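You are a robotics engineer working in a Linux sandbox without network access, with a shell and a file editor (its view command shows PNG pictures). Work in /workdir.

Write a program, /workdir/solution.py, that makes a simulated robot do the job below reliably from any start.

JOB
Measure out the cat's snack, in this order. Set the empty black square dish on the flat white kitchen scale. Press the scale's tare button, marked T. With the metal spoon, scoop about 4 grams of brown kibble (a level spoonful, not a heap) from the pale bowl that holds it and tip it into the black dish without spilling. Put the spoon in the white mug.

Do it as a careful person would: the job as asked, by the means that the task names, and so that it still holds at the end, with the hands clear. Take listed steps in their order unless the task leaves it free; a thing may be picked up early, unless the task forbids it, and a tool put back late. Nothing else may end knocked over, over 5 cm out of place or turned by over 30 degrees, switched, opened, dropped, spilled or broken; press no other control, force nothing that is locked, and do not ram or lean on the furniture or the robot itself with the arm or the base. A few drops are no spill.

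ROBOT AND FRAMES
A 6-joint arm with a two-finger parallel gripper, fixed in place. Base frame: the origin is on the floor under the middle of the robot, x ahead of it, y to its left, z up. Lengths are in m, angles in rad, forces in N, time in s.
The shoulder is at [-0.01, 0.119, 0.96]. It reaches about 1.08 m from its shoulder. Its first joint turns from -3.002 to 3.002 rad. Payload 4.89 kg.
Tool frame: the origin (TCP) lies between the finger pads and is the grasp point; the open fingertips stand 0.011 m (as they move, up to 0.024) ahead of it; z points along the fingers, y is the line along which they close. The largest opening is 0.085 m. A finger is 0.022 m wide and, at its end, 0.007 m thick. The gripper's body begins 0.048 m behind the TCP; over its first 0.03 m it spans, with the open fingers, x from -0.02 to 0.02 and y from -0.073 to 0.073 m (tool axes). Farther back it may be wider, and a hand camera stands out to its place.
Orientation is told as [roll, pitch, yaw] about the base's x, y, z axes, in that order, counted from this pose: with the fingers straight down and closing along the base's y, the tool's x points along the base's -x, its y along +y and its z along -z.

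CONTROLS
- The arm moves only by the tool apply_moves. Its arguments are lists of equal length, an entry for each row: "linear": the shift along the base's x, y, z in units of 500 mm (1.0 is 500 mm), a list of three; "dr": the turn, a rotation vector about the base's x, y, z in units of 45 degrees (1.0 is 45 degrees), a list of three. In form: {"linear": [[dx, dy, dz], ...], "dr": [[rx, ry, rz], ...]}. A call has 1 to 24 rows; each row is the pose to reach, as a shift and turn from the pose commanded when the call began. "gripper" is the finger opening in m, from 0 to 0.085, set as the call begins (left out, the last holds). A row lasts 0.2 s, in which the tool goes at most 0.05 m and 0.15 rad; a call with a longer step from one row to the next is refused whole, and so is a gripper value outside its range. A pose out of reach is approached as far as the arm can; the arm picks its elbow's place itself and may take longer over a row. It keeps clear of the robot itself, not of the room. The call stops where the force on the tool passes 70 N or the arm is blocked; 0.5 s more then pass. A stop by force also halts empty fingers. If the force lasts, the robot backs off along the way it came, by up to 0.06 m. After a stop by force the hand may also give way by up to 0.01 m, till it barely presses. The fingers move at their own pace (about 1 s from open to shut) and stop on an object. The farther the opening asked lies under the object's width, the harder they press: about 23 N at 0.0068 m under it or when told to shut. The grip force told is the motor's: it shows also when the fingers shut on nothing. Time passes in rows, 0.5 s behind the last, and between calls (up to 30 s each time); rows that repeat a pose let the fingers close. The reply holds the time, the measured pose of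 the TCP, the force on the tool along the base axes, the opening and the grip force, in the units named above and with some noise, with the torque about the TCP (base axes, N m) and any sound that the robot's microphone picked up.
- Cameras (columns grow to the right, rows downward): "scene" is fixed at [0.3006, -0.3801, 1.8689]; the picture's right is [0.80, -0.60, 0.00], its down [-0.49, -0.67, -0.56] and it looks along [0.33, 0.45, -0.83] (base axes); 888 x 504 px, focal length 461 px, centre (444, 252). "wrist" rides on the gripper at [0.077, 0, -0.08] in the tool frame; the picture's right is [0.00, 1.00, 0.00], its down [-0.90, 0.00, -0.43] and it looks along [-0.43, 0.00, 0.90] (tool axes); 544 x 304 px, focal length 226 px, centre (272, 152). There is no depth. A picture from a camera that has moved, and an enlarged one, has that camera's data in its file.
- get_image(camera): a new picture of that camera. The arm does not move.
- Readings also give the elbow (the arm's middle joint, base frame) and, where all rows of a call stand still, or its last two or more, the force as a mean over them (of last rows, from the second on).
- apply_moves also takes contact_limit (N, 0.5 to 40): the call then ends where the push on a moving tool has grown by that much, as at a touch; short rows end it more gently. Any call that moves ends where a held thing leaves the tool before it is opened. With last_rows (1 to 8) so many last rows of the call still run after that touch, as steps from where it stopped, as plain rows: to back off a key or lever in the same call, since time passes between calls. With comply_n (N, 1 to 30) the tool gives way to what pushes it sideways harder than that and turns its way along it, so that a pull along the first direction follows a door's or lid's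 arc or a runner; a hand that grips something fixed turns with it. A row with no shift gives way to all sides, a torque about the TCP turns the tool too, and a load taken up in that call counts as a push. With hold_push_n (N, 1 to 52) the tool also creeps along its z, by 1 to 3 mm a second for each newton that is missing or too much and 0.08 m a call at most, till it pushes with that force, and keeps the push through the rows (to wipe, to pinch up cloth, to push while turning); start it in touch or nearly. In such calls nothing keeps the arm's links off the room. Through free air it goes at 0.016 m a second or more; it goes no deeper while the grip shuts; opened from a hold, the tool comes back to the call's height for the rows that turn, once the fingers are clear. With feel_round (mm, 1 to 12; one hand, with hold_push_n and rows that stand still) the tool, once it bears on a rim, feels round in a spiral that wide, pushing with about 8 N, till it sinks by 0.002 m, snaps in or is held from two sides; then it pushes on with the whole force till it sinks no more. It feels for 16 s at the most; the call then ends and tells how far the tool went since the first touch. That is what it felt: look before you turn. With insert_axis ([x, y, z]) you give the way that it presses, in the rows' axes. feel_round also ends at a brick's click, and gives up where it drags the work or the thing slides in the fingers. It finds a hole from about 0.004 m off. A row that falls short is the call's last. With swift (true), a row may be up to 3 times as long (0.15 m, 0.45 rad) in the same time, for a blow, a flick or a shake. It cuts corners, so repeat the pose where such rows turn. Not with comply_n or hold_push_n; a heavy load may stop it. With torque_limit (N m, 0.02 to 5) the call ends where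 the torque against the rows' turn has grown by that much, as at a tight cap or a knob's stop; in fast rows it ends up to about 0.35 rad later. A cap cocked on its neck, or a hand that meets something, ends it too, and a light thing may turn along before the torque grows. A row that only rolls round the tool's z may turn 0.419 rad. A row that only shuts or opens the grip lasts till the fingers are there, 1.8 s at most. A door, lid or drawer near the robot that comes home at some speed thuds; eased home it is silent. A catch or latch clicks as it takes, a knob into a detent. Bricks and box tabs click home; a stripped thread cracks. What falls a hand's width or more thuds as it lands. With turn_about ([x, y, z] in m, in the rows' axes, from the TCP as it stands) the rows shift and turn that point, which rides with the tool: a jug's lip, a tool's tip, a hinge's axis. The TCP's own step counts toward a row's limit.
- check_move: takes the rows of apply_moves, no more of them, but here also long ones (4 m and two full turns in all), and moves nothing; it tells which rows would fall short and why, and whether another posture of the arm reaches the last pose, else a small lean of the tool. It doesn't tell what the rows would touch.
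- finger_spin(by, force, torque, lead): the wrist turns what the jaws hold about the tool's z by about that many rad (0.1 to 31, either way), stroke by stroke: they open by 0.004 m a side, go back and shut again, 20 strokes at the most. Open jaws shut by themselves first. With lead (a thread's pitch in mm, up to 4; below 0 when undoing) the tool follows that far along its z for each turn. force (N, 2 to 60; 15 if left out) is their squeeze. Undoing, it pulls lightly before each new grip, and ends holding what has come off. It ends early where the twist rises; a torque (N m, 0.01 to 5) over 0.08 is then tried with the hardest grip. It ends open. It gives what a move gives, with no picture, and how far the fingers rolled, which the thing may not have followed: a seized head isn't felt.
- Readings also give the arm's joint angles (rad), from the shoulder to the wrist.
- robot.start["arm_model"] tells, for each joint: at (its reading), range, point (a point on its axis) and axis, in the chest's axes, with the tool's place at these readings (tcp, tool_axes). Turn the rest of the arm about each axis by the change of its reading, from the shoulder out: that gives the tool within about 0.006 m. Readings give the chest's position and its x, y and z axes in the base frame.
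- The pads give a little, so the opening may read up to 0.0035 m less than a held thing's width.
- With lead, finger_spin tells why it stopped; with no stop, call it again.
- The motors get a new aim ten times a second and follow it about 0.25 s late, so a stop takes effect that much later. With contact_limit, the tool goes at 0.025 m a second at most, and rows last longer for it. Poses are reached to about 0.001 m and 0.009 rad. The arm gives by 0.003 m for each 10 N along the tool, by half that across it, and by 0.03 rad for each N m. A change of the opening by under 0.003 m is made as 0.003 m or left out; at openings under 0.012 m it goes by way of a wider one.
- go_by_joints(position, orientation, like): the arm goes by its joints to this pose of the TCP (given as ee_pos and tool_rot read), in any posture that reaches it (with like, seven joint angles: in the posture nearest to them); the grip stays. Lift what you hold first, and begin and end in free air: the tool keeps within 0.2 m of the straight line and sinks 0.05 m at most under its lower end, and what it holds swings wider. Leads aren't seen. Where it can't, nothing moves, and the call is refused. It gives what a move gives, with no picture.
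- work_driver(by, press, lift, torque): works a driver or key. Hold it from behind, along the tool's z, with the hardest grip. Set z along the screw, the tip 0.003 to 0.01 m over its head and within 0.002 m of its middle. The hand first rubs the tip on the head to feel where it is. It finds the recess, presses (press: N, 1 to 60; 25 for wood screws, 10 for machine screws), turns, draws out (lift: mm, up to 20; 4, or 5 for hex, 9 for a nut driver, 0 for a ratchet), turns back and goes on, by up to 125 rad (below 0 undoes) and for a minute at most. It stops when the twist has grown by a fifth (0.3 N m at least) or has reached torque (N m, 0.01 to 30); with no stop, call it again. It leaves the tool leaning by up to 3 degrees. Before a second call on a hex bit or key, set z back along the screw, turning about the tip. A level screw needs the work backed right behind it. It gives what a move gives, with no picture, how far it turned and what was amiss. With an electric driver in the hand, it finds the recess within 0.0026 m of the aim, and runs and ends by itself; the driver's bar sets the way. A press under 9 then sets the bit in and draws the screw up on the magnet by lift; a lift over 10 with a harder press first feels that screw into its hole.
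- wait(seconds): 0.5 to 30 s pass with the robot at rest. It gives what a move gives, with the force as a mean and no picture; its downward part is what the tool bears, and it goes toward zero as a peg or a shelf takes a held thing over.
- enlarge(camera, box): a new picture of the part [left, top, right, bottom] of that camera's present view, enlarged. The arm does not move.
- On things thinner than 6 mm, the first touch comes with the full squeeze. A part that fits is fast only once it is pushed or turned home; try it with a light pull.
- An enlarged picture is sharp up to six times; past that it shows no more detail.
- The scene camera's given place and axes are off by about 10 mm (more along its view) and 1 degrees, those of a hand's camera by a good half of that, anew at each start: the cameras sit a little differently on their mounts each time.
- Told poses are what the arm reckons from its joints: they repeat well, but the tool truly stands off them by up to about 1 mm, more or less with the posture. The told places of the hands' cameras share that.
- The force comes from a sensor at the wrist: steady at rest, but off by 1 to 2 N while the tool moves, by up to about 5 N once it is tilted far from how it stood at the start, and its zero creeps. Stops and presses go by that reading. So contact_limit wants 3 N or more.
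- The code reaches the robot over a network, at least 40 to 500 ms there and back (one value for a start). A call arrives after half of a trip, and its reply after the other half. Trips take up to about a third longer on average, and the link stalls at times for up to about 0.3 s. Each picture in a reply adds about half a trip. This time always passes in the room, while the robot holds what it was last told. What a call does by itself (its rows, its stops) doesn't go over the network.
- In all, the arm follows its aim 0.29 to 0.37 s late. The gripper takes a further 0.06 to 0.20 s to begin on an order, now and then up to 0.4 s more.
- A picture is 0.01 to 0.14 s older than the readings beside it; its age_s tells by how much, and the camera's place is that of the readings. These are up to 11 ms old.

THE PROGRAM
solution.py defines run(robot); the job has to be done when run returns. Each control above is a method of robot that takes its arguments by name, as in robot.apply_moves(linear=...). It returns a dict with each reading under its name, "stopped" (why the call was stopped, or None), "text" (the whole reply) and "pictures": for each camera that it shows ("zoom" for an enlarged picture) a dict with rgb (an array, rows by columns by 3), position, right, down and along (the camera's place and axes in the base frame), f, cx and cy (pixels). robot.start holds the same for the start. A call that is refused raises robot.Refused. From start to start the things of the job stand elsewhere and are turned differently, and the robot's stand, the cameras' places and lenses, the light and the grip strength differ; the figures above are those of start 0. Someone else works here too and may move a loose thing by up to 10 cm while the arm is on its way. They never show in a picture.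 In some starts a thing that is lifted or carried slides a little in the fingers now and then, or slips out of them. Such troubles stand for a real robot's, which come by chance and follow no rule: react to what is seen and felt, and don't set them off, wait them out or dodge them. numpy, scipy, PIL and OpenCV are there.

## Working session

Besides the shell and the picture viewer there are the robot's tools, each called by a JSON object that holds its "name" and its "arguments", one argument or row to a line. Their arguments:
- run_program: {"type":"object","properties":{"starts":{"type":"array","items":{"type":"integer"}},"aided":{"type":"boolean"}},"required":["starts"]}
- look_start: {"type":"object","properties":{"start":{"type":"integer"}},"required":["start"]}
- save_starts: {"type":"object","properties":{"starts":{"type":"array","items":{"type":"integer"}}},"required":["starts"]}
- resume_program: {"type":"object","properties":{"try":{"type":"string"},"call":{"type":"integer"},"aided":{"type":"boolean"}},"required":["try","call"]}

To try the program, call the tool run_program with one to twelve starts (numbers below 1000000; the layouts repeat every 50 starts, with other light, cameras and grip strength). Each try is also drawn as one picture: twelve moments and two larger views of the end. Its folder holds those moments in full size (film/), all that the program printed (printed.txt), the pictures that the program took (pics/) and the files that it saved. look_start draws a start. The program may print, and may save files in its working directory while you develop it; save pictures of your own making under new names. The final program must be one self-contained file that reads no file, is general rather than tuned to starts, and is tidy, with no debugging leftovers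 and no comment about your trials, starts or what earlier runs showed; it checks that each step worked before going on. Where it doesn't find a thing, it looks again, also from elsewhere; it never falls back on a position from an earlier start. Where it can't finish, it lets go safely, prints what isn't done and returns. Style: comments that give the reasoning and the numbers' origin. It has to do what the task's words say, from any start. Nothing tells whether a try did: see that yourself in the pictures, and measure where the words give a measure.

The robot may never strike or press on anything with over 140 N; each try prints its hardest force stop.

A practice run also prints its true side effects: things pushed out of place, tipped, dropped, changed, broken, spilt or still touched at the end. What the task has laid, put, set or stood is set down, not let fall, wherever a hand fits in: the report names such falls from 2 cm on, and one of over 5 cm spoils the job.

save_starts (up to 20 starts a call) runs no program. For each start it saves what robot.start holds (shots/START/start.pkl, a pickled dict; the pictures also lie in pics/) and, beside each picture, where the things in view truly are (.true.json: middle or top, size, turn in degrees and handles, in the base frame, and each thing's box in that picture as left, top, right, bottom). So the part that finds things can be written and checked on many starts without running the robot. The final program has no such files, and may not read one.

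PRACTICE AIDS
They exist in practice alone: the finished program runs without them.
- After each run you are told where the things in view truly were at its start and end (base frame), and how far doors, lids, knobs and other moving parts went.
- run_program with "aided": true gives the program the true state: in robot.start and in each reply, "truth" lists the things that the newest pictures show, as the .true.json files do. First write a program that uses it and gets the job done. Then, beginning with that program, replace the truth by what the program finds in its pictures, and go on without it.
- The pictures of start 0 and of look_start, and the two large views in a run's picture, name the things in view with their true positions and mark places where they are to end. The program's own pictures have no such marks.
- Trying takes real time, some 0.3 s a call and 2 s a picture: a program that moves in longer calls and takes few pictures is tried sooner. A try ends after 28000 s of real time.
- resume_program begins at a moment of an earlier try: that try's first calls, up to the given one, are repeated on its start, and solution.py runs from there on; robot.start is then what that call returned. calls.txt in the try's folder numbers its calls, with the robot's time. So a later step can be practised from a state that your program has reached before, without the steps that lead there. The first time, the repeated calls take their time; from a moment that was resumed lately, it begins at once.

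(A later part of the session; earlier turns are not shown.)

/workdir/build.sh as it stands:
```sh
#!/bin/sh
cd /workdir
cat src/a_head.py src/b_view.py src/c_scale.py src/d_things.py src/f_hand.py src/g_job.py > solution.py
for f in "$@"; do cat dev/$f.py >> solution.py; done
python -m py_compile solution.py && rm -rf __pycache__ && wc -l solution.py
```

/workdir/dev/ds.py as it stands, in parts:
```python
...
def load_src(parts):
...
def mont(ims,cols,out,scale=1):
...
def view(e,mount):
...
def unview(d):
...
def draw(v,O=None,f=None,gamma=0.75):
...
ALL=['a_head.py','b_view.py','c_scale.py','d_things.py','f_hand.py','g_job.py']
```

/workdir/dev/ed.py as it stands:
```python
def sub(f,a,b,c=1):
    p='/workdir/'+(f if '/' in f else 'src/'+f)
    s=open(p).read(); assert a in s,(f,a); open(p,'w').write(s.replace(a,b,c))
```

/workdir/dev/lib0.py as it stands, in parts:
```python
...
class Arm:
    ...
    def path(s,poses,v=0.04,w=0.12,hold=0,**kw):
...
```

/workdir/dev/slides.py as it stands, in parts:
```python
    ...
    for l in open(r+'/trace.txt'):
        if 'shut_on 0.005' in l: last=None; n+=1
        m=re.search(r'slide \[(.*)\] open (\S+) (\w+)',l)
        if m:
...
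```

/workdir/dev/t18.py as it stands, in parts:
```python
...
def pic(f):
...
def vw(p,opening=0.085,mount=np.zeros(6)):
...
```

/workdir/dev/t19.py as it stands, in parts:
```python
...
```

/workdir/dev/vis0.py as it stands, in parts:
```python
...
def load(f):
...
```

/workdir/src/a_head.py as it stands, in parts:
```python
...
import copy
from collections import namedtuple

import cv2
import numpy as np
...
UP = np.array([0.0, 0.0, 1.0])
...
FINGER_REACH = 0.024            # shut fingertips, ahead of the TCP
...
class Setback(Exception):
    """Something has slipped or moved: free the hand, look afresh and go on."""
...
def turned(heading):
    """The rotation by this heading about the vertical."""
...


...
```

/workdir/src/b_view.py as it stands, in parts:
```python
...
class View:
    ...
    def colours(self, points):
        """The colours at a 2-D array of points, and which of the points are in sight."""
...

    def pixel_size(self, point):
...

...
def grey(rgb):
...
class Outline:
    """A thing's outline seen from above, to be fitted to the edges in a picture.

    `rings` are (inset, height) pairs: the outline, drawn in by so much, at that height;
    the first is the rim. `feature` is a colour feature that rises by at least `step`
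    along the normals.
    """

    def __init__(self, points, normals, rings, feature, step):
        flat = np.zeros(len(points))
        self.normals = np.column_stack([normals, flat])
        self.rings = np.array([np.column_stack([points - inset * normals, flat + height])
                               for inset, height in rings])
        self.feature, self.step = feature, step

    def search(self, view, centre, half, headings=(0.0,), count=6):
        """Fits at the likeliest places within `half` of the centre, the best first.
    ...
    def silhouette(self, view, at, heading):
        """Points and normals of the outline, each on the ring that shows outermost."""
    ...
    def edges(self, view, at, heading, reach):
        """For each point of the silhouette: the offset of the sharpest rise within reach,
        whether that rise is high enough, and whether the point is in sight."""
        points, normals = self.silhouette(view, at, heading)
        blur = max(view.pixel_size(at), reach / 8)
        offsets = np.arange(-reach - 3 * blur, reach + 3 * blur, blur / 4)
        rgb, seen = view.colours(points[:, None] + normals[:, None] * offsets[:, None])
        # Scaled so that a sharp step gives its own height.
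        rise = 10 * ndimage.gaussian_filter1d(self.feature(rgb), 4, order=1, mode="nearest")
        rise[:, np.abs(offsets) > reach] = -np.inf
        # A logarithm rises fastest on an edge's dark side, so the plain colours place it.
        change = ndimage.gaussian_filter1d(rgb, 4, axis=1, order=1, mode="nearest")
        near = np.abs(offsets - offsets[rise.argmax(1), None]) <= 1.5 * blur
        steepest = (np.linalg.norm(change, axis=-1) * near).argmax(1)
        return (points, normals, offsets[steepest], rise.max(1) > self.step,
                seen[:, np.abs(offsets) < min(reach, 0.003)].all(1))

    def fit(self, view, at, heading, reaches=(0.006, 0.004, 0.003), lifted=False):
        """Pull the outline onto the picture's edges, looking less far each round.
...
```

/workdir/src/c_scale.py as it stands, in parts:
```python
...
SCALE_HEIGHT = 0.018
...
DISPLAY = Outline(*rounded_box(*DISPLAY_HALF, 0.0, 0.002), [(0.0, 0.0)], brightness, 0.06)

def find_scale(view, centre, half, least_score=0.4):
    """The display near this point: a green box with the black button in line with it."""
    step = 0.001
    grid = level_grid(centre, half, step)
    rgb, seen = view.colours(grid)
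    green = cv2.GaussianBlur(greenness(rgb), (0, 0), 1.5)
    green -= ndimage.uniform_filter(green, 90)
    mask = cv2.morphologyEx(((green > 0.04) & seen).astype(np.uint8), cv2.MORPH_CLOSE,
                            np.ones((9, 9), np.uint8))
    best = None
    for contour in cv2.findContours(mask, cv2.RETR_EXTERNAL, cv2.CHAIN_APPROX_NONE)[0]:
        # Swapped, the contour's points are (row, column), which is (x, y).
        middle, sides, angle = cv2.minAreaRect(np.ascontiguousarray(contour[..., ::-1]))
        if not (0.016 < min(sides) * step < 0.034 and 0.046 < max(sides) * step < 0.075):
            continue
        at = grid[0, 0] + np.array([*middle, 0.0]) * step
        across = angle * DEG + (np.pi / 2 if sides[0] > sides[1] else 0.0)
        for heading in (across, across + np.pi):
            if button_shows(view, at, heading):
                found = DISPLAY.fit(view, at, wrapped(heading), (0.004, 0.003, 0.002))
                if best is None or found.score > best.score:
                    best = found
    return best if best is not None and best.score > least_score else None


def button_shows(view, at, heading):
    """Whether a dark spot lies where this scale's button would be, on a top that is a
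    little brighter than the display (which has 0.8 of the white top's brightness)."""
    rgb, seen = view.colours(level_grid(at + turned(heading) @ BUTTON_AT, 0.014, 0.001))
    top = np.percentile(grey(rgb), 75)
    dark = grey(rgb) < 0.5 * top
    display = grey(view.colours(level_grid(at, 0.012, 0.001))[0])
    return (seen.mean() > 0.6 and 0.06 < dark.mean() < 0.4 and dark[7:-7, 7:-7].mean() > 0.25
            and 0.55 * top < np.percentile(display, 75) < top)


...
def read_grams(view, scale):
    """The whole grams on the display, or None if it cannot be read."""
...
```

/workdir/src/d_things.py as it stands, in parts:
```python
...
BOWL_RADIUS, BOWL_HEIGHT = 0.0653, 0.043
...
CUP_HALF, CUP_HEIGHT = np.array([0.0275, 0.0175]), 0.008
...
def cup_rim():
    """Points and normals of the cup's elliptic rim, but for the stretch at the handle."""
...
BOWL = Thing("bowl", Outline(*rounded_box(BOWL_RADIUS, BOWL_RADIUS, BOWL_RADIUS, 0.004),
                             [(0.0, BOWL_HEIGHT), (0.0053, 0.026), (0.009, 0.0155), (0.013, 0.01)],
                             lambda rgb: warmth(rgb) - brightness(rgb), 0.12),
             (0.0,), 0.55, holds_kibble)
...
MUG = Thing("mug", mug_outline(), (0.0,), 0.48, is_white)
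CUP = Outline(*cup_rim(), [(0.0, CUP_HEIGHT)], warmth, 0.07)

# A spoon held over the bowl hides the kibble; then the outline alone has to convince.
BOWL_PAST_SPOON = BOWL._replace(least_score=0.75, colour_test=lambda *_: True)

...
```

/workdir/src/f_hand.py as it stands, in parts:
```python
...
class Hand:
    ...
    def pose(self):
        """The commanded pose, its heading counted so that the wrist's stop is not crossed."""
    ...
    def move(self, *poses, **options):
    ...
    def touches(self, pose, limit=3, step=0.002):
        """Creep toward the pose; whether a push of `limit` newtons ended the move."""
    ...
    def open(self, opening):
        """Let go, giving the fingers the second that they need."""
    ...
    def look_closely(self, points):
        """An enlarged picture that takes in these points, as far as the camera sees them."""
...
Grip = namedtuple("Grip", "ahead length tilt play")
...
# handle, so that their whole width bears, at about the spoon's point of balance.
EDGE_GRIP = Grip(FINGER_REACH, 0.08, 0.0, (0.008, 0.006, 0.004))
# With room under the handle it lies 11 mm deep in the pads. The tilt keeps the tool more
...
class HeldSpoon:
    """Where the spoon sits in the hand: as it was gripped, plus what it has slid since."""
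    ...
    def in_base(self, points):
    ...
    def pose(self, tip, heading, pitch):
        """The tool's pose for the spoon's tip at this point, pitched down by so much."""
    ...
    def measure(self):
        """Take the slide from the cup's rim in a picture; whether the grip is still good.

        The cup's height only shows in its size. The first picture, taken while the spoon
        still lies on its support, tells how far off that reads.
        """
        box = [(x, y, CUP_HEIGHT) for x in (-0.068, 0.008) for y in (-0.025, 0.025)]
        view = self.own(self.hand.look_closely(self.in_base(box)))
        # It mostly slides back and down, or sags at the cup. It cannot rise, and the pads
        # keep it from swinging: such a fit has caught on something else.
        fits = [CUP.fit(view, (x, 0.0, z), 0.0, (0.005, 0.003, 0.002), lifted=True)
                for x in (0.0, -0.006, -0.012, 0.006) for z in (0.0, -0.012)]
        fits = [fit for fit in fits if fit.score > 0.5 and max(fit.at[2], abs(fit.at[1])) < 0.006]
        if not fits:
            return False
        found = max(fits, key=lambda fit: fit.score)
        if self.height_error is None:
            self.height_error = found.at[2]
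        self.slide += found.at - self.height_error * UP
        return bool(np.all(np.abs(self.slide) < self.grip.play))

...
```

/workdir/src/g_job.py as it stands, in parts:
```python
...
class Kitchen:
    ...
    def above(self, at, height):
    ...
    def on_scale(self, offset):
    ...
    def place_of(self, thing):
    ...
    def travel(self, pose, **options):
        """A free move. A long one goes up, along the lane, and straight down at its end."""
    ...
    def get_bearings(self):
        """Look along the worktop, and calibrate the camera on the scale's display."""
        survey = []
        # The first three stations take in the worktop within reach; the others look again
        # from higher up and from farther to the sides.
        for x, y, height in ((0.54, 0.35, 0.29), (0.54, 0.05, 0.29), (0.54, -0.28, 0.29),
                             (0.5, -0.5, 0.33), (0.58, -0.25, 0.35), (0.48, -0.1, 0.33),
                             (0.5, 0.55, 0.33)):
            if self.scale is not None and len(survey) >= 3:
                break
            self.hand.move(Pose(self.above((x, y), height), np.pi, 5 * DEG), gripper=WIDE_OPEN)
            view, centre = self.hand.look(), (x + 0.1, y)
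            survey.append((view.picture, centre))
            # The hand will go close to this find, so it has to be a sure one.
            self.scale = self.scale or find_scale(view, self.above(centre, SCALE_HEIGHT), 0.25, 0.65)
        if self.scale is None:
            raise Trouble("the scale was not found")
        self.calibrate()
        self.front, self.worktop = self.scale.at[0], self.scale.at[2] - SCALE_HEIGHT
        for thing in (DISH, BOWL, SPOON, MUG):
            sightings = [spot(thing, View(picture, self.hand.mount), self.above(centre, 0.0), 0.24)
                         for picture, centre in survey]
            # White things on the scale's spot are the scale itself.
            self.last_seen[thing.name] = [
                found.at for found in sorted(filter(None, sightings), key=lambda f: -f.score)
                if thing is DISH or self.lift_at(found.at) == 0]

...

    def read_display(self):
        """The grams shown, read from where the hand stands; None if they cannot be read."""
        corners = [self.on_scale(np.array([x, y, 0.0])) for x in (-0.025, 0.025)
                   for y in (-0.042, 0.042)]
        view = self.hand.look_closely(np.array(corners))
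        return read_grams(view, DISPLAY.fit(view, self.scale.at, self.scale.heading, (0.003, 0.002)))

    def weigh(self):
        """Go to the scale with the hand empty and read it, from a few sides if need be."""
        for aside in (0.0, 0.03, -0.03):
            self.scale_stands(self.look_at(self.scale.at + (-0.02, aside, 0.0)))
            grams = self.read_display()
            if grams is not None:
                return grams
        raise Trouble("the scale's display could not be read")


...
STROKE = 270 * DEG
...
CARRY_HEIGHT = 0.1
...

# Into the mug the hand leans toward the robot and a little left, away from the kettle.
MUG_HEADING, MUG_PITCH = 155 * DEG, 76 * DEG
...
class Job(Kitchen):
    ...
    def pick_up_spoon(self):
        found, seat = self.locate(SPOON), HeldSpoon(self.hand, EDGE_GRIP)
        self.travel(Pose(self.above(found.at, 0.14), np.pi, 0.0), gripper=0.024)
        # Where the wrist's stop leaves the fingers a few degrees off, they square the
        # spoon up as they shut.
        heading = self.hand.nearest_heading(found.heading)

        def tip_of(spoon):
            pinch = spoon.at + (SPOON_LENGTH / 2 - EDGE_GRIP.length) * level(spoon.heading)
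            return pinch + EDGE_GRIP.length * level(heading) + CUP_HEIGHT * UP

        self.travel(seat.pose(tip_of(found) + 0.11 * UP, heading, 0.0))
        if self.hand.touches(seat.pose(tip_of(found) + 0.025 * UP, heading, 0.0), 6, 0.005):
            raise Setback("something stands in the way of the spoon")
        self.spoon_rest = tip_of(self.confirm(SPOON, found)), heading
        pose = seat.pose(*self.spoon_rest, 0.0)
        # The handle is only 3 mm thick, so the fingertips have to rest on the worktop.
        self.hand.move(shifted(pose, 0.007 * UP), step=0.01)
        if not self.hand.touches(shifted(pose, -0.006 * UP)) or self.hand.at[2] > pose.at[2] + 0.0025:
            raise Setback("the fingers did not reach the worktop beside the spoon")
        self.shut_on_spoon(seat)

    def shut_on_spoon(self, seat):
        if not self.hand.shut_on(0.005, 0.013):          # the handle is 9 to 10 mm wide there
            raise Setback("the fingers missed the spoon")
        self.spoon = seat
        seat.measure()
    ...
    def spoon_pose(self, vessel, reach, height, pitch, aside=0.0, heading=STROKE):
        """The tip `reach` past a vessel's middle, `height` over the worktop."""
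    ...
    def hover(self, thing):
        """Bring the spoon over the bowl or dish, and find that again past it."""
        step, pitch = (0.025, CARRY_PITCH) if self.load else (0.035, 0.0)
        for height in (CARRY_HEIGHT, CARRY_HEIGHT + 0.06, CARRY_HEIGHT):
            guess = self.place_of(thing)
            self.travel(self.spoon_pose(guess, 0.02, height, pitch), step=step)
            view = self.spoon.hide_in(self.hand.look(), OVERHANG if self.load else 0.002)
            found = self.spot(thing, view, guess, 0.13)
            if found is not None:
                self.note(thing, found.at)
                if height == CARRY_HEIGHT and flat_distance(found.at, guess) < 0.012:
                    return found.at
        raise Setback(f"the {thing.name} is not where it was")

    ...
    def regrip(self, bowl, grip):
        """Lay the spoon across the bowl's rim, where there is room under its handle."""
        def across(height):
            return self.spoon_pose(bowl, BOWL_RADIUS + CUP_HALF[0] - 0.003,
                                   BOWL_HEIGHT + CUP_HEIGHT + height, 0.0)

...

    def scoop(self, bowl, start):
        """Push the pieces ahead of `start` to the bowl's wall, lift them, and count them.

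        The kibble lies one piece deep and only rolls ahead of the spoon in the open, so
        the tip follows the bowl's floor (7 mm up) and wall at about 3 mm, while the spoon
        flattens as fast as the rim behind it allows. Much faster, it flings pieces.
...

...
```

```bash
cd /workdir && cat runs/024_start17/trace.txt; python - <<'E'
import sys,glob; sys.path.insert(0,'dev')
from t18 import *
fs=sorted(glob.glob('runs/024_start17/pics/*wrist.png'))[1:]
ims=[]
for f,y in zip(fs,(0.35,0.05,-0.28)):
    v=vw(pic(f)); r=find_scale(v,np.array([0.64,y,0.918]),0.25); print(r)
    ims.append(draw(v,DISPLAY,r))
mont(ims,2,'a')
E
python dev/slides.py runs/024_start*
```

```text
  12.5    stop: stopped in row 17: the arm was blocked; the commanded pose is now the measured one [0.7396 0.2497 1.083 ] [ 0.2  1.  -2.6]
  15.2 free_hand -> None
Found(at=array([0.79874146, 0.5026214 , 0.918     ]), heading=np.float64(-1.5456477771543893), score=np.float64(0.753968253968254))
None
Found(at=array([ 0.51929464, -0.31075517,  0.918     ]), heading=np.float64(0.018722257445931794), score=np.float64(0.9285714285714286))
024_start14 g2(-4.5,-1.9)
024_start15 
024_start16 g2(-8.8,-3.7) F g3(-4.4,-2.1) g3(-6.3,-1.4) F
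024_start17 
024_start2 
024_start3 OUT2 g5(-2.8,-1.4) g5(-3.1,-1.0)
024_start53 g3 start(-5.1,-0.5) g3(4.0,0.9) g3(0.6,-2.1)
024_start66 OUT1 g2(-4.3,-4.9) F g3(-5.0,-2.5) g3(-4.1,-1.2) F F F F g5(-2.4,0.0) F F F F F g11(-1.6,-8.2)
```

View /workdir/view/a.png

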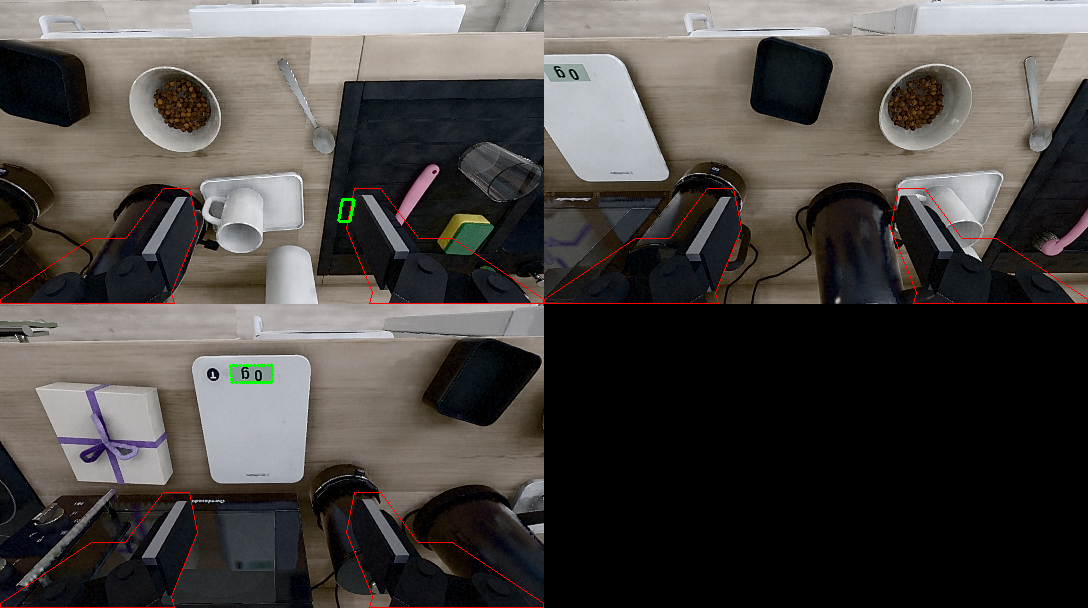

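```bash
cd /workdir && sed -n 16,75p runs/024_start3/trace.txt | cut -c1-125 | grep -v "scale_stands\|shut_on\|spot mug\|spot dish"; echo; sed -n 18,140p runs/024_start66/trace.txt | cut -c1-125 | grep -v "scale_stands\|shut_on\|spot mug\|spot dish\|regrip\|spot bowl"
```

```text
  78.7 tare -> None
  82.9 spot bowl 0.15 -> (0.5257 0.0297 0.9105 h0.0 s0.81)
  88.4 spot spoon 0.15 -> (0.5668 0.2048 0.9105 h215.7 s1.00)
  98.1 confirm spoon -> (0.5664 0.2047 0.9105 h215.7 s1.00)
 101.5    stop: stopped in row 6: touchs [0.5589 0.1994 0.934 ] [ 0.7  0.1 -0.1]
 103.6   opening 0.0092 [0.5588 0.1994 0.9343]
 103.6 seat err 0.9 slide [0.9 0.1 0. ] open 0.0092 True
 109.2 spot bowl 0.13 -> None
 110.8 spot bowl 0.13 -> None
 112.4 spot bowl 0.13 -> None
 121.4    stop: stopped in row 15: touch [0.5596 0.1999 0.9349] [0.7 0.4 0.4]
 125.1 free_hand -> None
 133.9 spot bowl 0.15 -> (0.5259 0.0297 0.9105 h0.0 s0.78)
 139.4 spot spoon 0.15 -> (0.5696 0.2071 0.9105 h215.7 s1.00)
 149.0 confirm spoon -> (0.5695 0.2067 0.9105 h215.7 s1.00)
 152.4    stop: stopped in row 6: touchs [0.5611 0.2012 0.9341] [-0.4  0.1  0. ]
 154.5   opening 0.0092 [0.5611 0.2013 0.9344]
 154.5 seat err 0.8 slide [0.8 0.2 0. ] open 0.0092 True
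 158.2    stop: stopped in row 6: the held thing left the tool; the commanded pose is now the measured one [0.5527 0.172  1.0
 161.1 free_hand -> None
 169.9 spot bowl 0.15 -> (0.5259 0.0296 0.9105 h-0.0 s0.78)
 175.4 spot spoon 0.15 -> (0.5885 0.2276 0.9105 h211.6 s1.00)
 177.2 spot spoon 0.04 -> (0.5886 0.2276 0.9105 h211.6 s1.00)
 186.7 confirm spoon -> (0.5883 0.2272 0.9105 h211.6 s1.00)
 190.2    stop: stopped in row 6: touchs [0.5803 0.2226 0.9341] [ 0.4 -0.5  0.8]
 192.3   opening 0.0092 [0.5803 0.2226 0.9345]
 192.3 seat err 0.9 slide [ 1.1 -0.1  0. ] open 0.0092 True
 197.7 spot bowl 0.13 -> None
 199.2 spot bowl 0.13 -> None
 200.8 spot bowl 0.13 -> None
 209.7    stop: stopped in row 16: touch [0.5816 0.2229 0.9346] [ 0.2  0.2 -0.4]
 213.4 free_hand -> None
 222.4 spot bowl 0.15 -> (0.5261 0.0299 0.9105 h-0.0 s0.77)
 228.0 spot spoon 0.15 -> (0.5899 0.2278 0.9105 h211.8 s0.99)
 236.8 confirm spoon -> (0.5893 0.2278 0.9105 h211.8 s0.99)
 240.3    stop: stopped in row 6: touchs [0.5814 0.2234 0.9338] [-0.8 -0.3  0. ]
 242.4   opening 0.0092 [0.5814 0.2233 0.9342]
 242.4 seat err 0.6 slide [ 1.4 -0.   0. ] open 0.0092 True
 247.7 spot bowl 0.13 -> (0.5258 0.0296 0.9105 h0.0 s0.75)
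 247.7 seat err 0.6 slide [ 0.6  0.1 -1.8] open 0.0092 True
 252.3    stop: stopped in row 8: touchs [0.5257 0.02   0.9781] [-0.5  0.1  0.2]
 258.2   opening 0.0088 [0.5258 0.0214 0.964 ]
 258.2 seat err 3.1 slide [-0.5  0.3  0. ] open 0.0088 True
 260.2 regrip -> None
 262.2 spot bowl 0.13 -> (0.5258 0.0294 0.9105 h-0.0 s0.87)
 262.2 seat err 3.1 slide [-0.4  0.2  0.3] open 0.0088 True
 272.1 scoop 0.012 -> 3
 277.6 spot bowl 0.13 -> (0.5259 0.0293 0.9105 h0.0 s0.91)

  83.1 spot spoon 0.15 -> (0.5783 0.3850 0.9105 h55.0 s0.91)
  94.4 confirm spoon -> (0.5784 0.3856 0.9105 h55.0 s0.91)
  97.6    stop: stopped in row 6: touchs [0.5832 0.3934 0.9337] [ 0.1 -0.4  0.5]
 100.1   opening 0.0091 [0.5832 0.3935 0.934 ]
 100.1 seat err 1.0 slide [-0.3  0.5  0. ] open 0.0091 True
 103.2    stop: stopped in row 4: the held thing left the tool; the commanded pose is now the measured one [0.5848 0.3899 1.0
 105.9 free_hand -> None
 121.6 spot spoon 0.15 -> (0.5695 0.3726 0.9105 h50.0 s0.89)
 132.9 confirm spoon -> (0.5693 0.3722 0.9105 h50.0 s0.89)
 136.3    stop: stopped in row 7: touchs [0.5761 0.3796 0.9336] [-0.1 -0.4  0.7]
 138.2   opening 0.0091 [0.576  0.3796 0.934 ]
 138.2 seat err 0.3 slide [-0.7  0.9  0. ] open 0.0091 True
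 148.6 seat err 0.3 slide [-5.   0.5 -4.9] open 0.0088 False
 153.1    stop: stopped in row 8: touchs [0.6291 0.0256 0.9789] [0.2 0.4 0.5]
 159.1   opening 0.0088 [0.6301 0.0324 0.9614]
 159.1 seat err 5.5 slide [-0.8  0.2  0. ] open 0.0088 True
 162.8 seat err 5.5 slide [-0.7  0.1  0.4] open 0.0088 True
 172.1 scoop 0.012 -> 4
 177.3 seat err 5.5 slide [-5.7  0.2 -2.1] open 0.0084 True
 188.2 scoop 0.004666666666666666 -> 3
 193.3 seat err 5.5 slide [-9.8  0.2 -3.3] open 0.0084 False
 198.2    stop: stopped in row 9: touchs [0.6287 0.021  0.9635] [-0.1 -0.3 -0.3]
 203.7   opening 0.0088 [0.6285 0.0309 0.9605]
 203.7 seat err 0.0 slide [0. 0. 0.] open 0.0088 False
 207.6 seat err 0.0 slide [0. 0. 0.] open 0.0088 False
 212.3    stop: stopped in row 9: touchs [0.6299 0.0313 0.9605] [ 0.1 -0.4  0.5]
 217.2   opening 0.0088 [0.6299 0.0313 0.9605]
 217.2 seat err 0.0 slide [0. 0. 0.] open 0.0088 False
 220.9 seat err 5.1 slide [-2.4  0.2  0. ] open 0.0088 True
 231.2 scoop -0.0041666666666666675 -> 6
 237.1 seat err 5.1 slide [-2.4  0.2 -0.3] open 0.0088 True
 246.6 scoop -0.005 -> 9
 258.6 read_display -> 4
 262.4 seat err 5.1 slide [-2.3  0.2 -0.1] open 0.0088 True
 266.8    stop: stopped in row 8: touchs [0.6291 0.0289 0.9612] [-0.1 -0.9  0.9]
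 272.8   opening 0.0112 [0.6294 0.0653 0.9612]
 272.8 seat err 6.0 slide [-0.4  0.7  0. ] open 0.0112 True
 276.5 seat err 6.0 slide [-0.4  0.7  0. ] open 0.0112 False
 280.9    stop: stopped in row 9: touchs [0.6294 0.0661 0.9612] [ 0.1 -0.6  0.5]
 285.9   opening 0.0112 [0.6298 0.0669 0.9611]
 285.9 seat err 0.0 slide [0. 0. 0.] open 0.0112 False
 289.6 seat err 0.0 slide [0. 0. 0.] open 0.0112 False
 294.1    stop: stopped in row 9: touchs [0.6291 0.0662 0.9611] [-0.3 -0.7  0.8]
 299.1   opening 0.0112 [0.6291 0.0663 0.9611]
 299.1 seat err 5.7 slide [0.2 0.1 0. ] open 0.0112 True
 302.8 seat err 5.7 slide [0.2 0.1 0. ] open 0.0112 False
 307.1    stop: stopped in row 8: touchs [0.6291 0.0672 0.9611] [ 0.5 -0.9  0.6]
 311.7   opening 0.0112 [0.6291 0.067  0.9612]
 311.7 seat err 0.0 slide [0. 0. 0.] open 0.0112 False
 325.5    stop: stopped in row 8: touchs [0.5529 0.3525 0.9365] [-0.7 -1.2  0.6]
 328.5 free_hand -> None
 336.4 read_display -> 4
 346.8 spot spoon 0.15 -> (0.5696 0.3717 0.9105 h47.0 s0.91)
 358.2 confirm spoon -> (0.5692 0.3714 0.9105 h47.0 s0.91)
 361.5    stop: stopped in row 7: touchs [0.5757 0.3784 0.9341] [ 0.1 -1.3  0.3]
 363.4   opening 0.0091 [0.5757 0.3785 0.9343]
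 363.4 seat err 0.5 slide [-0.3  0.8  0. ] open 0.0091 True
 373.7 seat err 0.5 slide [-0.1  0.7 -0.3] open 0.0091 True
 377.8    stop: stopped in row 7: touchs [0.6291 0.0301 0.9775] [ 0.8 -0.7  1. ]
 383.7   opening 0.0112 [0.6291 0.0661 0.9651]
 383.7 seat err 2.5 slide [-0.7  0.4  0. ] open 0.0112 True
 387.4 seat err 2.5 slide [-1.1  0.2  0.9] open 0.0112 True
 392.8 seat err 2.5 slide [-2.7  0.2 -7.3] open 0.0109 True
 410.2 handle shows True
 410.2 put_spoon_in_mug -> None
 422.2 read_display -> 4
```

```bash
cd /workdir && cat > dev/t23.py <<'E'
import sys,pickle,glob,re; sys.path.insert(0,'dev')
from ds import *
g=load_src(ALL); globals().update(g)
ims=[]
for r,idx in [('024_start53',None),('022_start1',None),('021_start7',None),('024_start66',None)]:
    L=[e for e in pickle.load(open(f'runs/{r}/log.pkl','rb')) if e['tag']=='seat']
    T=[l for l in open(f'runs/{r}/trace.txt') if 'seat err' in l]
    want={'024_start53':[6,7],'022_start1':[2,3],'021_start7':[2,3],'024_start66':[7,8]}[r]
    if r=='024_start53': k=[i for i,l in enumerate(T) if '[-5.1' in l][0]; want=[k,k+1]
    for k in want:
        v=unview(L[k]['view']); print(r,T[k].strip())
        fits=[CUP.fit(v,(x,0.,z),0.,(0.005,0.003,0.002),lifted=True) for x in (0,-0.006,0.006) for z in (0,-0.012)]
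        print('   ',[(np.round(f.at*1e3,1).tolist(),round(float(f.score),2)) for f in fits])
        f=max(fits,key=lambda f:f.score)
        ims.append(draw(v,CUP,f)[:,120:424])
mont(ims,4,'a')
E
python dev/t23.py
```

```text
024_start53 161.0 seat err 1.1 slide [-5.1 -0.5  0. ] open 0.0112 True
    [([4.7, 0.4, -0.5], 0.64), ([4.9, 0.4, -1.1], 0.67), ([4.7, 0.4, -0.6], 0.64), ([0.5, -0.1, 1.1], 0.68), ([4.7, 0.4, -0.6], 0.64), ([4.7, 0.4, -0.8], 0.67)]
024_start53 164.5 seat err 1.1 slide [-1.1 -0.1  0.9] open 0.0112 True
    [([0.1, 0.0, 0.4], 0.53), ([0.2, -0.0, 0.2], 0.57), ([0.1, -0.0, 0.4], 0.57), ([0.1, -0.0, 0.6], 0.53), ([0.2, -0.0, 0.3], 0.53), ([0.1, -0.0, 0.6], 0.53)]
022_start1 115.3 seat err 4.1 slide [-2.7  0.2  0. ] open 0.0090 True
    [([1.4, -0.0, 1.7], 0.82), ([1.5, -0.0, 1.7], 0.82), ([1.5, -0.0, 1.7], 0.82), ([1.4, -0.0, 1.8], 0.82), ([1.4, -0.0, 1.8], 0.82), ([1.5, -0.0, 1.7], 0.82)]
022_start1 119.0 seat err 4.1 slide [-1.  -0.  -2.5] open 0.0090 True
    [([-0.1, 0.0, 4.0], 0.73), ([0.0, -0.0, 4.1], 0.75), ([-0.0, 0.0, 3.9], 0.75), ([0.0, 0.0, 4.1], 0.75), ([-0.0, 0.0, 3.9], 0.75), ([0.0, 0.0, 4.1], 0.75)]
021_start7 119.3 seat err 1.5 slide [-3.5  0.4  0. ] open 0.0087 True
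    [([0.0, -0.0, 1.5], 0.88), ([0.0, -0.0, 1.5], 0.88), ([-0.0, 0.0, 1.5], 0.88), ([-0.0, -0.0, 1.5], 0.88), ([0.0, -0.0, 1.5], 0.88), ([-0.0, 0.0, 1.5], 0.88)]
021_start7 123.0 seat err 1.5 slide [-3.5  0.3  0.2] open 0.0087 True
    [([0.0, 0.0, 1.4], 0.95), ([-0.0, -0.0, 1.5], 0.98), ([-0.0, -0.0, 1.5], 0.98), ([-0.0, -0.0, 1.5], 0.98), ([-0.0, -0.0, 1.5], 0.98), ([-0.0, -0.0, 1.4], 0.98)]
024_start66 203.7 seat err 0.0 slide [0. 0. 0.] open 0.0088 False
    [([0.3, 0.4, 6.7], 0.89), ([0.3, 0.4, 6.6], 0.89), ([0.3, 0.4, 6.7], 0.89), ([0.3, 0.4, 6.7], 0.89), ([0.3, 0.4, 6.6], 0.89), ([0.2, 0.3, 6.8], 0.91)]
024_start66 207.6 seat err 0.0 slide [0. 0. 0.] open 0.0088 False
    [([0.5, 0.3, 7.3], 0.73), ([0.5, 0.3, 7.3], 0.73), ([0.5, 0.3, 7.3], 0.73), ([0.5, 0.3, 7.2], 0.73), ([0.5, 0.3, 7.3], 0.73), ([0.5, 0.3, 7.3], 0.73)]
```

View /workdir/view/a.png

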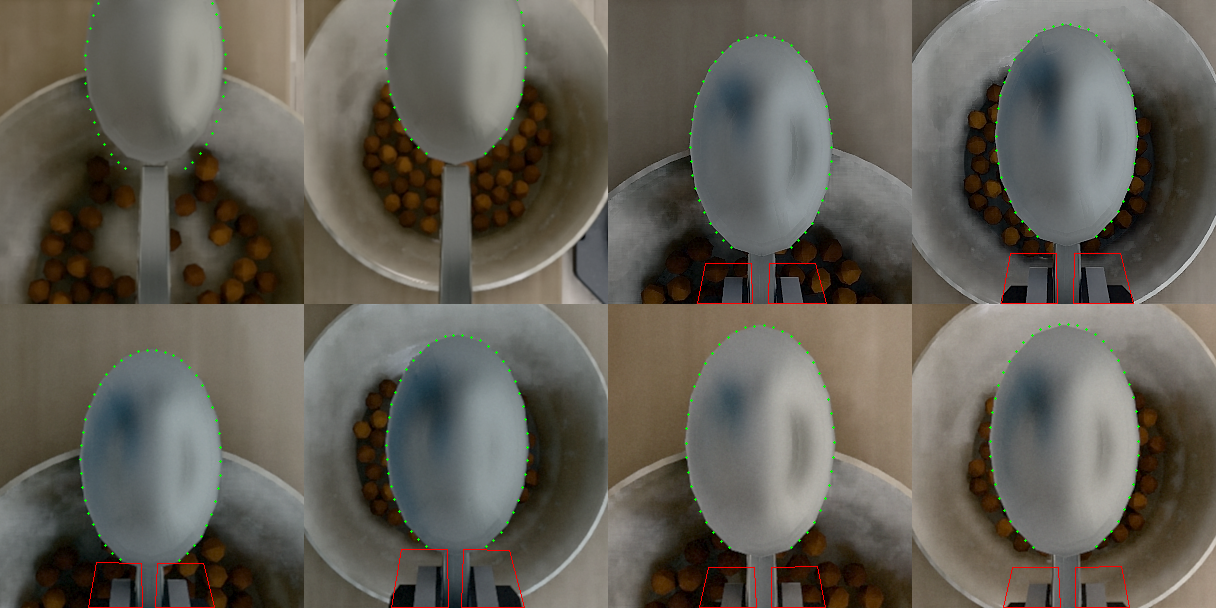

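```bash
cd /workdir && cat > dev/t24.py <<'E'
import sys,pickle,glob,re; sys.path.insert(0,'dev')
from ds import *
g=load_src(ALL); globals().update(g)
from multiprocessing import Pool
def logs(rgb): return np.log(rgb+10)
class O2(Outline):
    def edges(self, view, at, heading, reach):
        points, normals = self.silhouette(view, at, heading)
        blur = max(view.pixel_size(at), reach / 8)
        offsets = np.arange(-reach - 3 * blur, reach + 3 * blur, blur / 4)
        rgb, seen = view.colours(points[:, None] + normals[:, None] * offsets[:, None])
        d=lambda f:10 * ndimage.gaussian_filter1d(f(rgb), 4, order=1, mode="nearest")
        rise = d(warmth)+self.k*np.abs(d(brightness))
        rise=np.minimum(rise,self.cap)-self.pull*np.abs(offsets)/reach+0.02*rise
        rise[:, np.abs(offsets) > reach] = -np.inf
        change = ndimage.gaussian_filter1d(rgb, 4, axis=1, order=1, mode="nearest")
        near = np.abs(offsets - offsets[rise.argmax(1), None]) <= 1.5 * blur
        steepest = (np.linalg.norm(change, axis=-1) * near).argmax(1)
        return (points, normals, offsets[steepest], rise.max(1) > self.step,
                seen[:, np.abs(offsets) < min(reach, 0.003)].all(1))
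def mk(k,cap,pull,step):
    o=O2(*cup_rim(), [(0.0, CUP_HEIGHT)], warmth, step); o.k,o.cap,o.pull=k,cap,pull; return o
V={'old':(CUP,(0.005,0.003,0.002)),'old+':(CUP,(0.005,0.003,0.002,0.001)),'k.5':(mk(.5,9,0,0.07),(0.005,0.003,0.002)),'k.5+':(mk(.5,9,0,0.07),(0.005,0.003,0.002,0.001)),'k1+':(mk(1,9,0,0.07),(0.005,0.003,0.002,0.001)),'k1++':(mk(1,9,0,0.07),(0.005,0.003,0.002,0.001,0.001))}
def job(r):
    L=[e for e in pickle.load(open(f'{r}/log.pkl','rb')) if e['tag']=='seat']
    out={k:[] for k in V}; i=0; n=0
    for l in open(f'{r}/trace.txt'):
        if 'shut_on 0.005' in l: n+=1
        m=re.search(r'slide \[(.*)\] open (\S+) (\w+)',l)
        if not m: continue
        s=np.array(m.group(1).split(),float); v=unview(L[i]['view']); i+=1
        for k,(O,re_) in V.items():
            fits=[O.fit(v,(x,0.,z),0.,re_,lifted=True) for x in (0,-0.006,0.006) for z in (0,-0.012)]
            f=max(fits,key=lambda f:f.score); out[k].append((n,*(f.at*1e3+s),f.score))
    return {k:np.array(x) for k,x in out.items()}
runs=['runs/022_start1','runs/022_start7','runs/024_start53','runs/024_start15','runs/024_start2']+[f'runs/023_start{s}' for s in (0,4,8,9,10,11,12,13)]
with Pool(4) as p: R=p.map(job,runs)
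for k in V:
    d=np.array([x[x[:,0]==n][1:,1:4]-x[x[:,0]==n][:1,1:4] for r in R for x in [r[k]] for n in np.unique(x[:,0])],dtype=object)
    d=np.concatenate(d); sc=np.concatenate([r[k][:,4] for r in R]); first=np.array([x[x[:,0]==n][0,3] for r in R for x in [r[k]] for n in np.unique(x[:,0])])
    print(k,len(d),'mean',d.mean(0).round(2),'std',d.std(0).round(2),'max',np.abs(d).max(0).round(1),'score min/5/50',np.percentile(sc,[0,5,50]).round(2),'first z %.2f %.2f'%(first.mean(),first.std()))
E
nproc; python dev/t24.py
```

```text
2
old 82 mean [ 0.14 -0.02  0.34] std [0.67 0.19 0.47] max [4.1 0.6 1.9] score min/5/50 [0.53 0.61 0.89] first z 0.63 0.91
old+ 82 mean [-0.   -0.04  0.42] std [0.31 0.19 0.55] max [1.6 0.6 2.5] score min/5/50 [0.49 0.59 0.89] first z 0.54 0.96
k.5 82 mean [-0.04 -0.04  0.23] std [0.14 0.16 0.3 ] max [0.5 0.4 1.3] score min/5/50 [0.68 0.89 0.98] first z 0.53 0.89
k.5+ 82 mean [-0.04 -0.04  0.24] std [0.16 0.17 0.31] max [0.5 0.4 1.1] score min/5/50 [0.68 0.89 0.98] first z 0.49 0.91
k1+ 82 mean [-0.04 -0.04  0.24] std [0.15 0.17 0.3 ] max [0.5 0.4 1.1] score min/5/50 [0.68 0.91 1.  ] first z 0.48 0.89
k1++ 82 mean [-0.04 -0.04  0.24] std [0.16 0.17 0.31] max [0.5 0.4 1.3] score min/5/50 [0.68 0.91 1.  ] first z 0.48 0.91
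```

```bash
cd /workdir && python - <<'E'
import sys; sys.path.insert(0,'dev')
from ed import sub
sub('b_view.py','''    along the normals.
    """

    def __init__(self, points, normals, rings, feature, step):''','''    along the normals. For a shiny thing, a step in brightness either way counts too.
    """

    def __init__(self, points, normals, rings, feature, step, shiny=False):''')
sub('b_view.py','''self.feature, self.step = feature, step''','''self.feature, self.step, self.shiny = feature, step, shiny''')
sub('b_view.py','''        rise = 10 * ndimage.gaussian_filter1d(self.feature(rgb), 4, order=1, mode="nearest")
''','''        rise, brighter = (10 * ndimage.gaussian_filter1d(feature(rgb), 4, order=1, mode="nearest")
                          for feature in (self.feature, brightness))
        rise += 0.5 * self.shiny * np.abs(brighter)
''')
sub('d_things.py','''CUP = Outline(*cup_rim(), [(0.0, CUP_HEIGHT)], warmth, 0.07)''','''CUP = Outline(*cup_rim(), [(0.0, CUP_HEIGHT)], warmth, 0.07, shiny=True)''')
sub('d_things.py','''least_score=0.75''','''least_score=0.62''')
sub('f_hand.py','''fit.score > 0.5 and''','''fit.score > 0.6 and''')
sub('f_hand.py','''Grip(FINGER_REACH, 0.08, 0.0,''','''Grip(FINGER_REACH, 0.074, 0.0,''')

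# the scale: white top, and digits that can be read
sub('c_scale.py','''def find_scale(view, centre, half, least_score=0.4):''','''def find_scale(view, centre, half):''')
sub('c_scale.py','''best.score > least_score else None''','''best.score > 0.4 else None''')
sub('c_scale.py','''    """Whether a dark spot lies where this scale's button would be, on a top that is a
    little brighter than the display (which has 0.8 of the white top's brightness)."""''',
'''    """Whether a dark spot on a white top lies where this scale's button would be.

    The top is about the brightest thing in sight, and the display 0.8 as bright.
    """''')
sub('c_scale.py','''            and 0.55 * top < np.percentile(display, 75) < top)''','''            and top > 0.5 * np.percentile(grey(view.rgb), 90)
            and 0.55 * top < np.percentile(display, 75) < top)''')
sub('g_job.py','''            # The hand will go close to this find, so it has to be a sure one.
            self.scale = self.scale or find_scale(view, self.above(centre, SCALE_HEIGHT), 0.25, 0.65)
''','''            # The hand will go close to this find, so it only counts if its digits can be read.
            found = self.scale or find_scale(view, self.above(centre, SCALE_HEIGHT), 0.25)
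            if found is not self.scale and self.read_display(found) is not None:
                self.scale = found
''')
sub('g_job.py','''    def read_display(self):
        """The grams shown, read from where the hand stands; None if they cannot be read."""
        corners = [self.on_scale(np.array([x, y, 0.0])) for x in (-0.025, 0.025)
                   for y in (-0.042, 0.042)]
        view = self.hand.look_closely(np.array(corners))
        return read_grams(view, DISPLAY.fit(view, self.scale.at, self.scale.heading, (0.003, 0.002)))
''','''    def read_display(self, scale):
        """The grams shown, read from where the hand stands; None if they cannot be read."""
        corners = np.array([(x, y, 0.0) for x in (-0.025, 0.025) for y in (-0.042, 0.042)])
        view = self.hand.look_closely(scale.at + corners @ turned(scale.heading).T)
        return read_grams(view, DISPLAY.fit(view, scale.at, scale.heading, (0.003, 0.002)))
''')
sub('g_job.py','''self.read_display()''','''self.read_display(self.scale)''',5)

# the low way to the bowl
sub('g_job.py','''# Into the mug the hand''','''# Across the bowl the spoon lies with its cup's deepest part on the far rim. In its frail
# first grip it goes there no higher than it must: 15 mm over the rim, to allow for a sag.
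ACROSS_REACH, ACROSS_HEIGHT = BOWL_RADIUS + CUP_HALF[0] - 0.003, BOWL_HEIGHT + CUP_HEIGHT
LOW_CARRY = ACROSS_HEIGHT + 0.015

# Into the mug the hand''')
sub('g_job.py','''        self.shut_on_spoon(seat)

    def shut_on_spoon''','''        self.shut_on_spoon(seat)
        # It turns before it gets to the bowl, so that a slip leaves it on the worktop.
        self.travel(self.spoon_pose(self.place_of(BOWL), -BOWL_RADIUS - 0.015, LOW_CARRY, 0.0),
                    step=0.035)

    def shut_on_spoon''')
sub('g_job.py','''        for height in (CARRY_HEIGHT, CARRY_HEIGHT + 0.06, CARRY_HEIGHT):
            guess = self.place_of(thing)
            self.travel(self.spoon_pose(guess, 0.02, height, pitch), step=step)
''','''        reach, low = (ACROSS_REACH, LOW_CARRY) if self.spoon.grip is EDGE_GRIP else (0.02, CARRY_HEIGHT)
        for height in (low, low + 0.06, low):
            guess = self.place_of(thing)
            self.travel(self.spoon_pose(guess, reach, height, pitch), step=step)
''')
sub('g_job.py','''if height == CARRY_HEIGHT and flat''','''if height == low and flat''')
a=open('src/g_job.py').read()
i=a.index('        def across(height):'); j=a.index('    def scoop(')
a=a[:i]+'''        over, down = (self.spoon_pose(bowl, ACROSS_REACH, height, 0.0)
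                      for height in (LOW_CARRY, ACROSS_HEIGHT - 0.015))
        self.hand.move(over, step=0.025)
        # If it slips out on these last millimetres, it lies where it was meant to.
        with suppress(Setback):
            self.hand.touches(down)
        tip = self.above(self.spoon.in_base(CUP_HEIGHT * UP), ACROSS_HEIGHT)
        self.spoon, seat = None, HeldSpoon(self.hand, grip)
        self.hand.open(0.026)
        if self.hand.touches(seat.pose(tip, STROKE, 0.0), limit=8, step=0.005):
            raise Setback("a finger met the spoon on the bowl")
        self.shut_on_spoon(seat)

'''+a[j:]
open('src/g_job.py','w').write(a)
sub('a_head.py','''from collections import namedtuple
''','''from collections import namedtuple
from contextlib import suppress
''')
E
./build.sh trace; python dev/t19.py | awk '{print $1,$2,$5}' | tr '\n' ';'
```

```text
1401 solution.py
1 -0.28 -0.31];2 -0.28 -0.32];3 -0.28 -0.36];5 -0.28 -0.25];6 -0.28 -0.32];7 -0.28 -0.31];9 -0.28 -0.32];13 -0.28 -0.3;17 -0.28 -0.31];18 -0.28 -0.26];022_start4 -0.28 -0.3;
```

```bash
cd /workdir && python - <<'E'
import sys; sys.path.insert(0,'dev')
from ed import sub
sub('a_head.py','''from contextlib import suppress
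''','')
sub('g_job.py','''        # If it slips out on these last millimetres, it lies where it was meant to.
        with suppress(Setback):
            self.hand.touches(down)
''','''        try:
            rests = self.hand.touches(down)
        except Setback:
            rests = True        # slipping out on these last millimetres leaves it on the rim
        if not rests:
            raise Setback("the spoon did not come to rest on the bowl")
''')
E
./build.sh trace
```

```text
1403 solution.py
```

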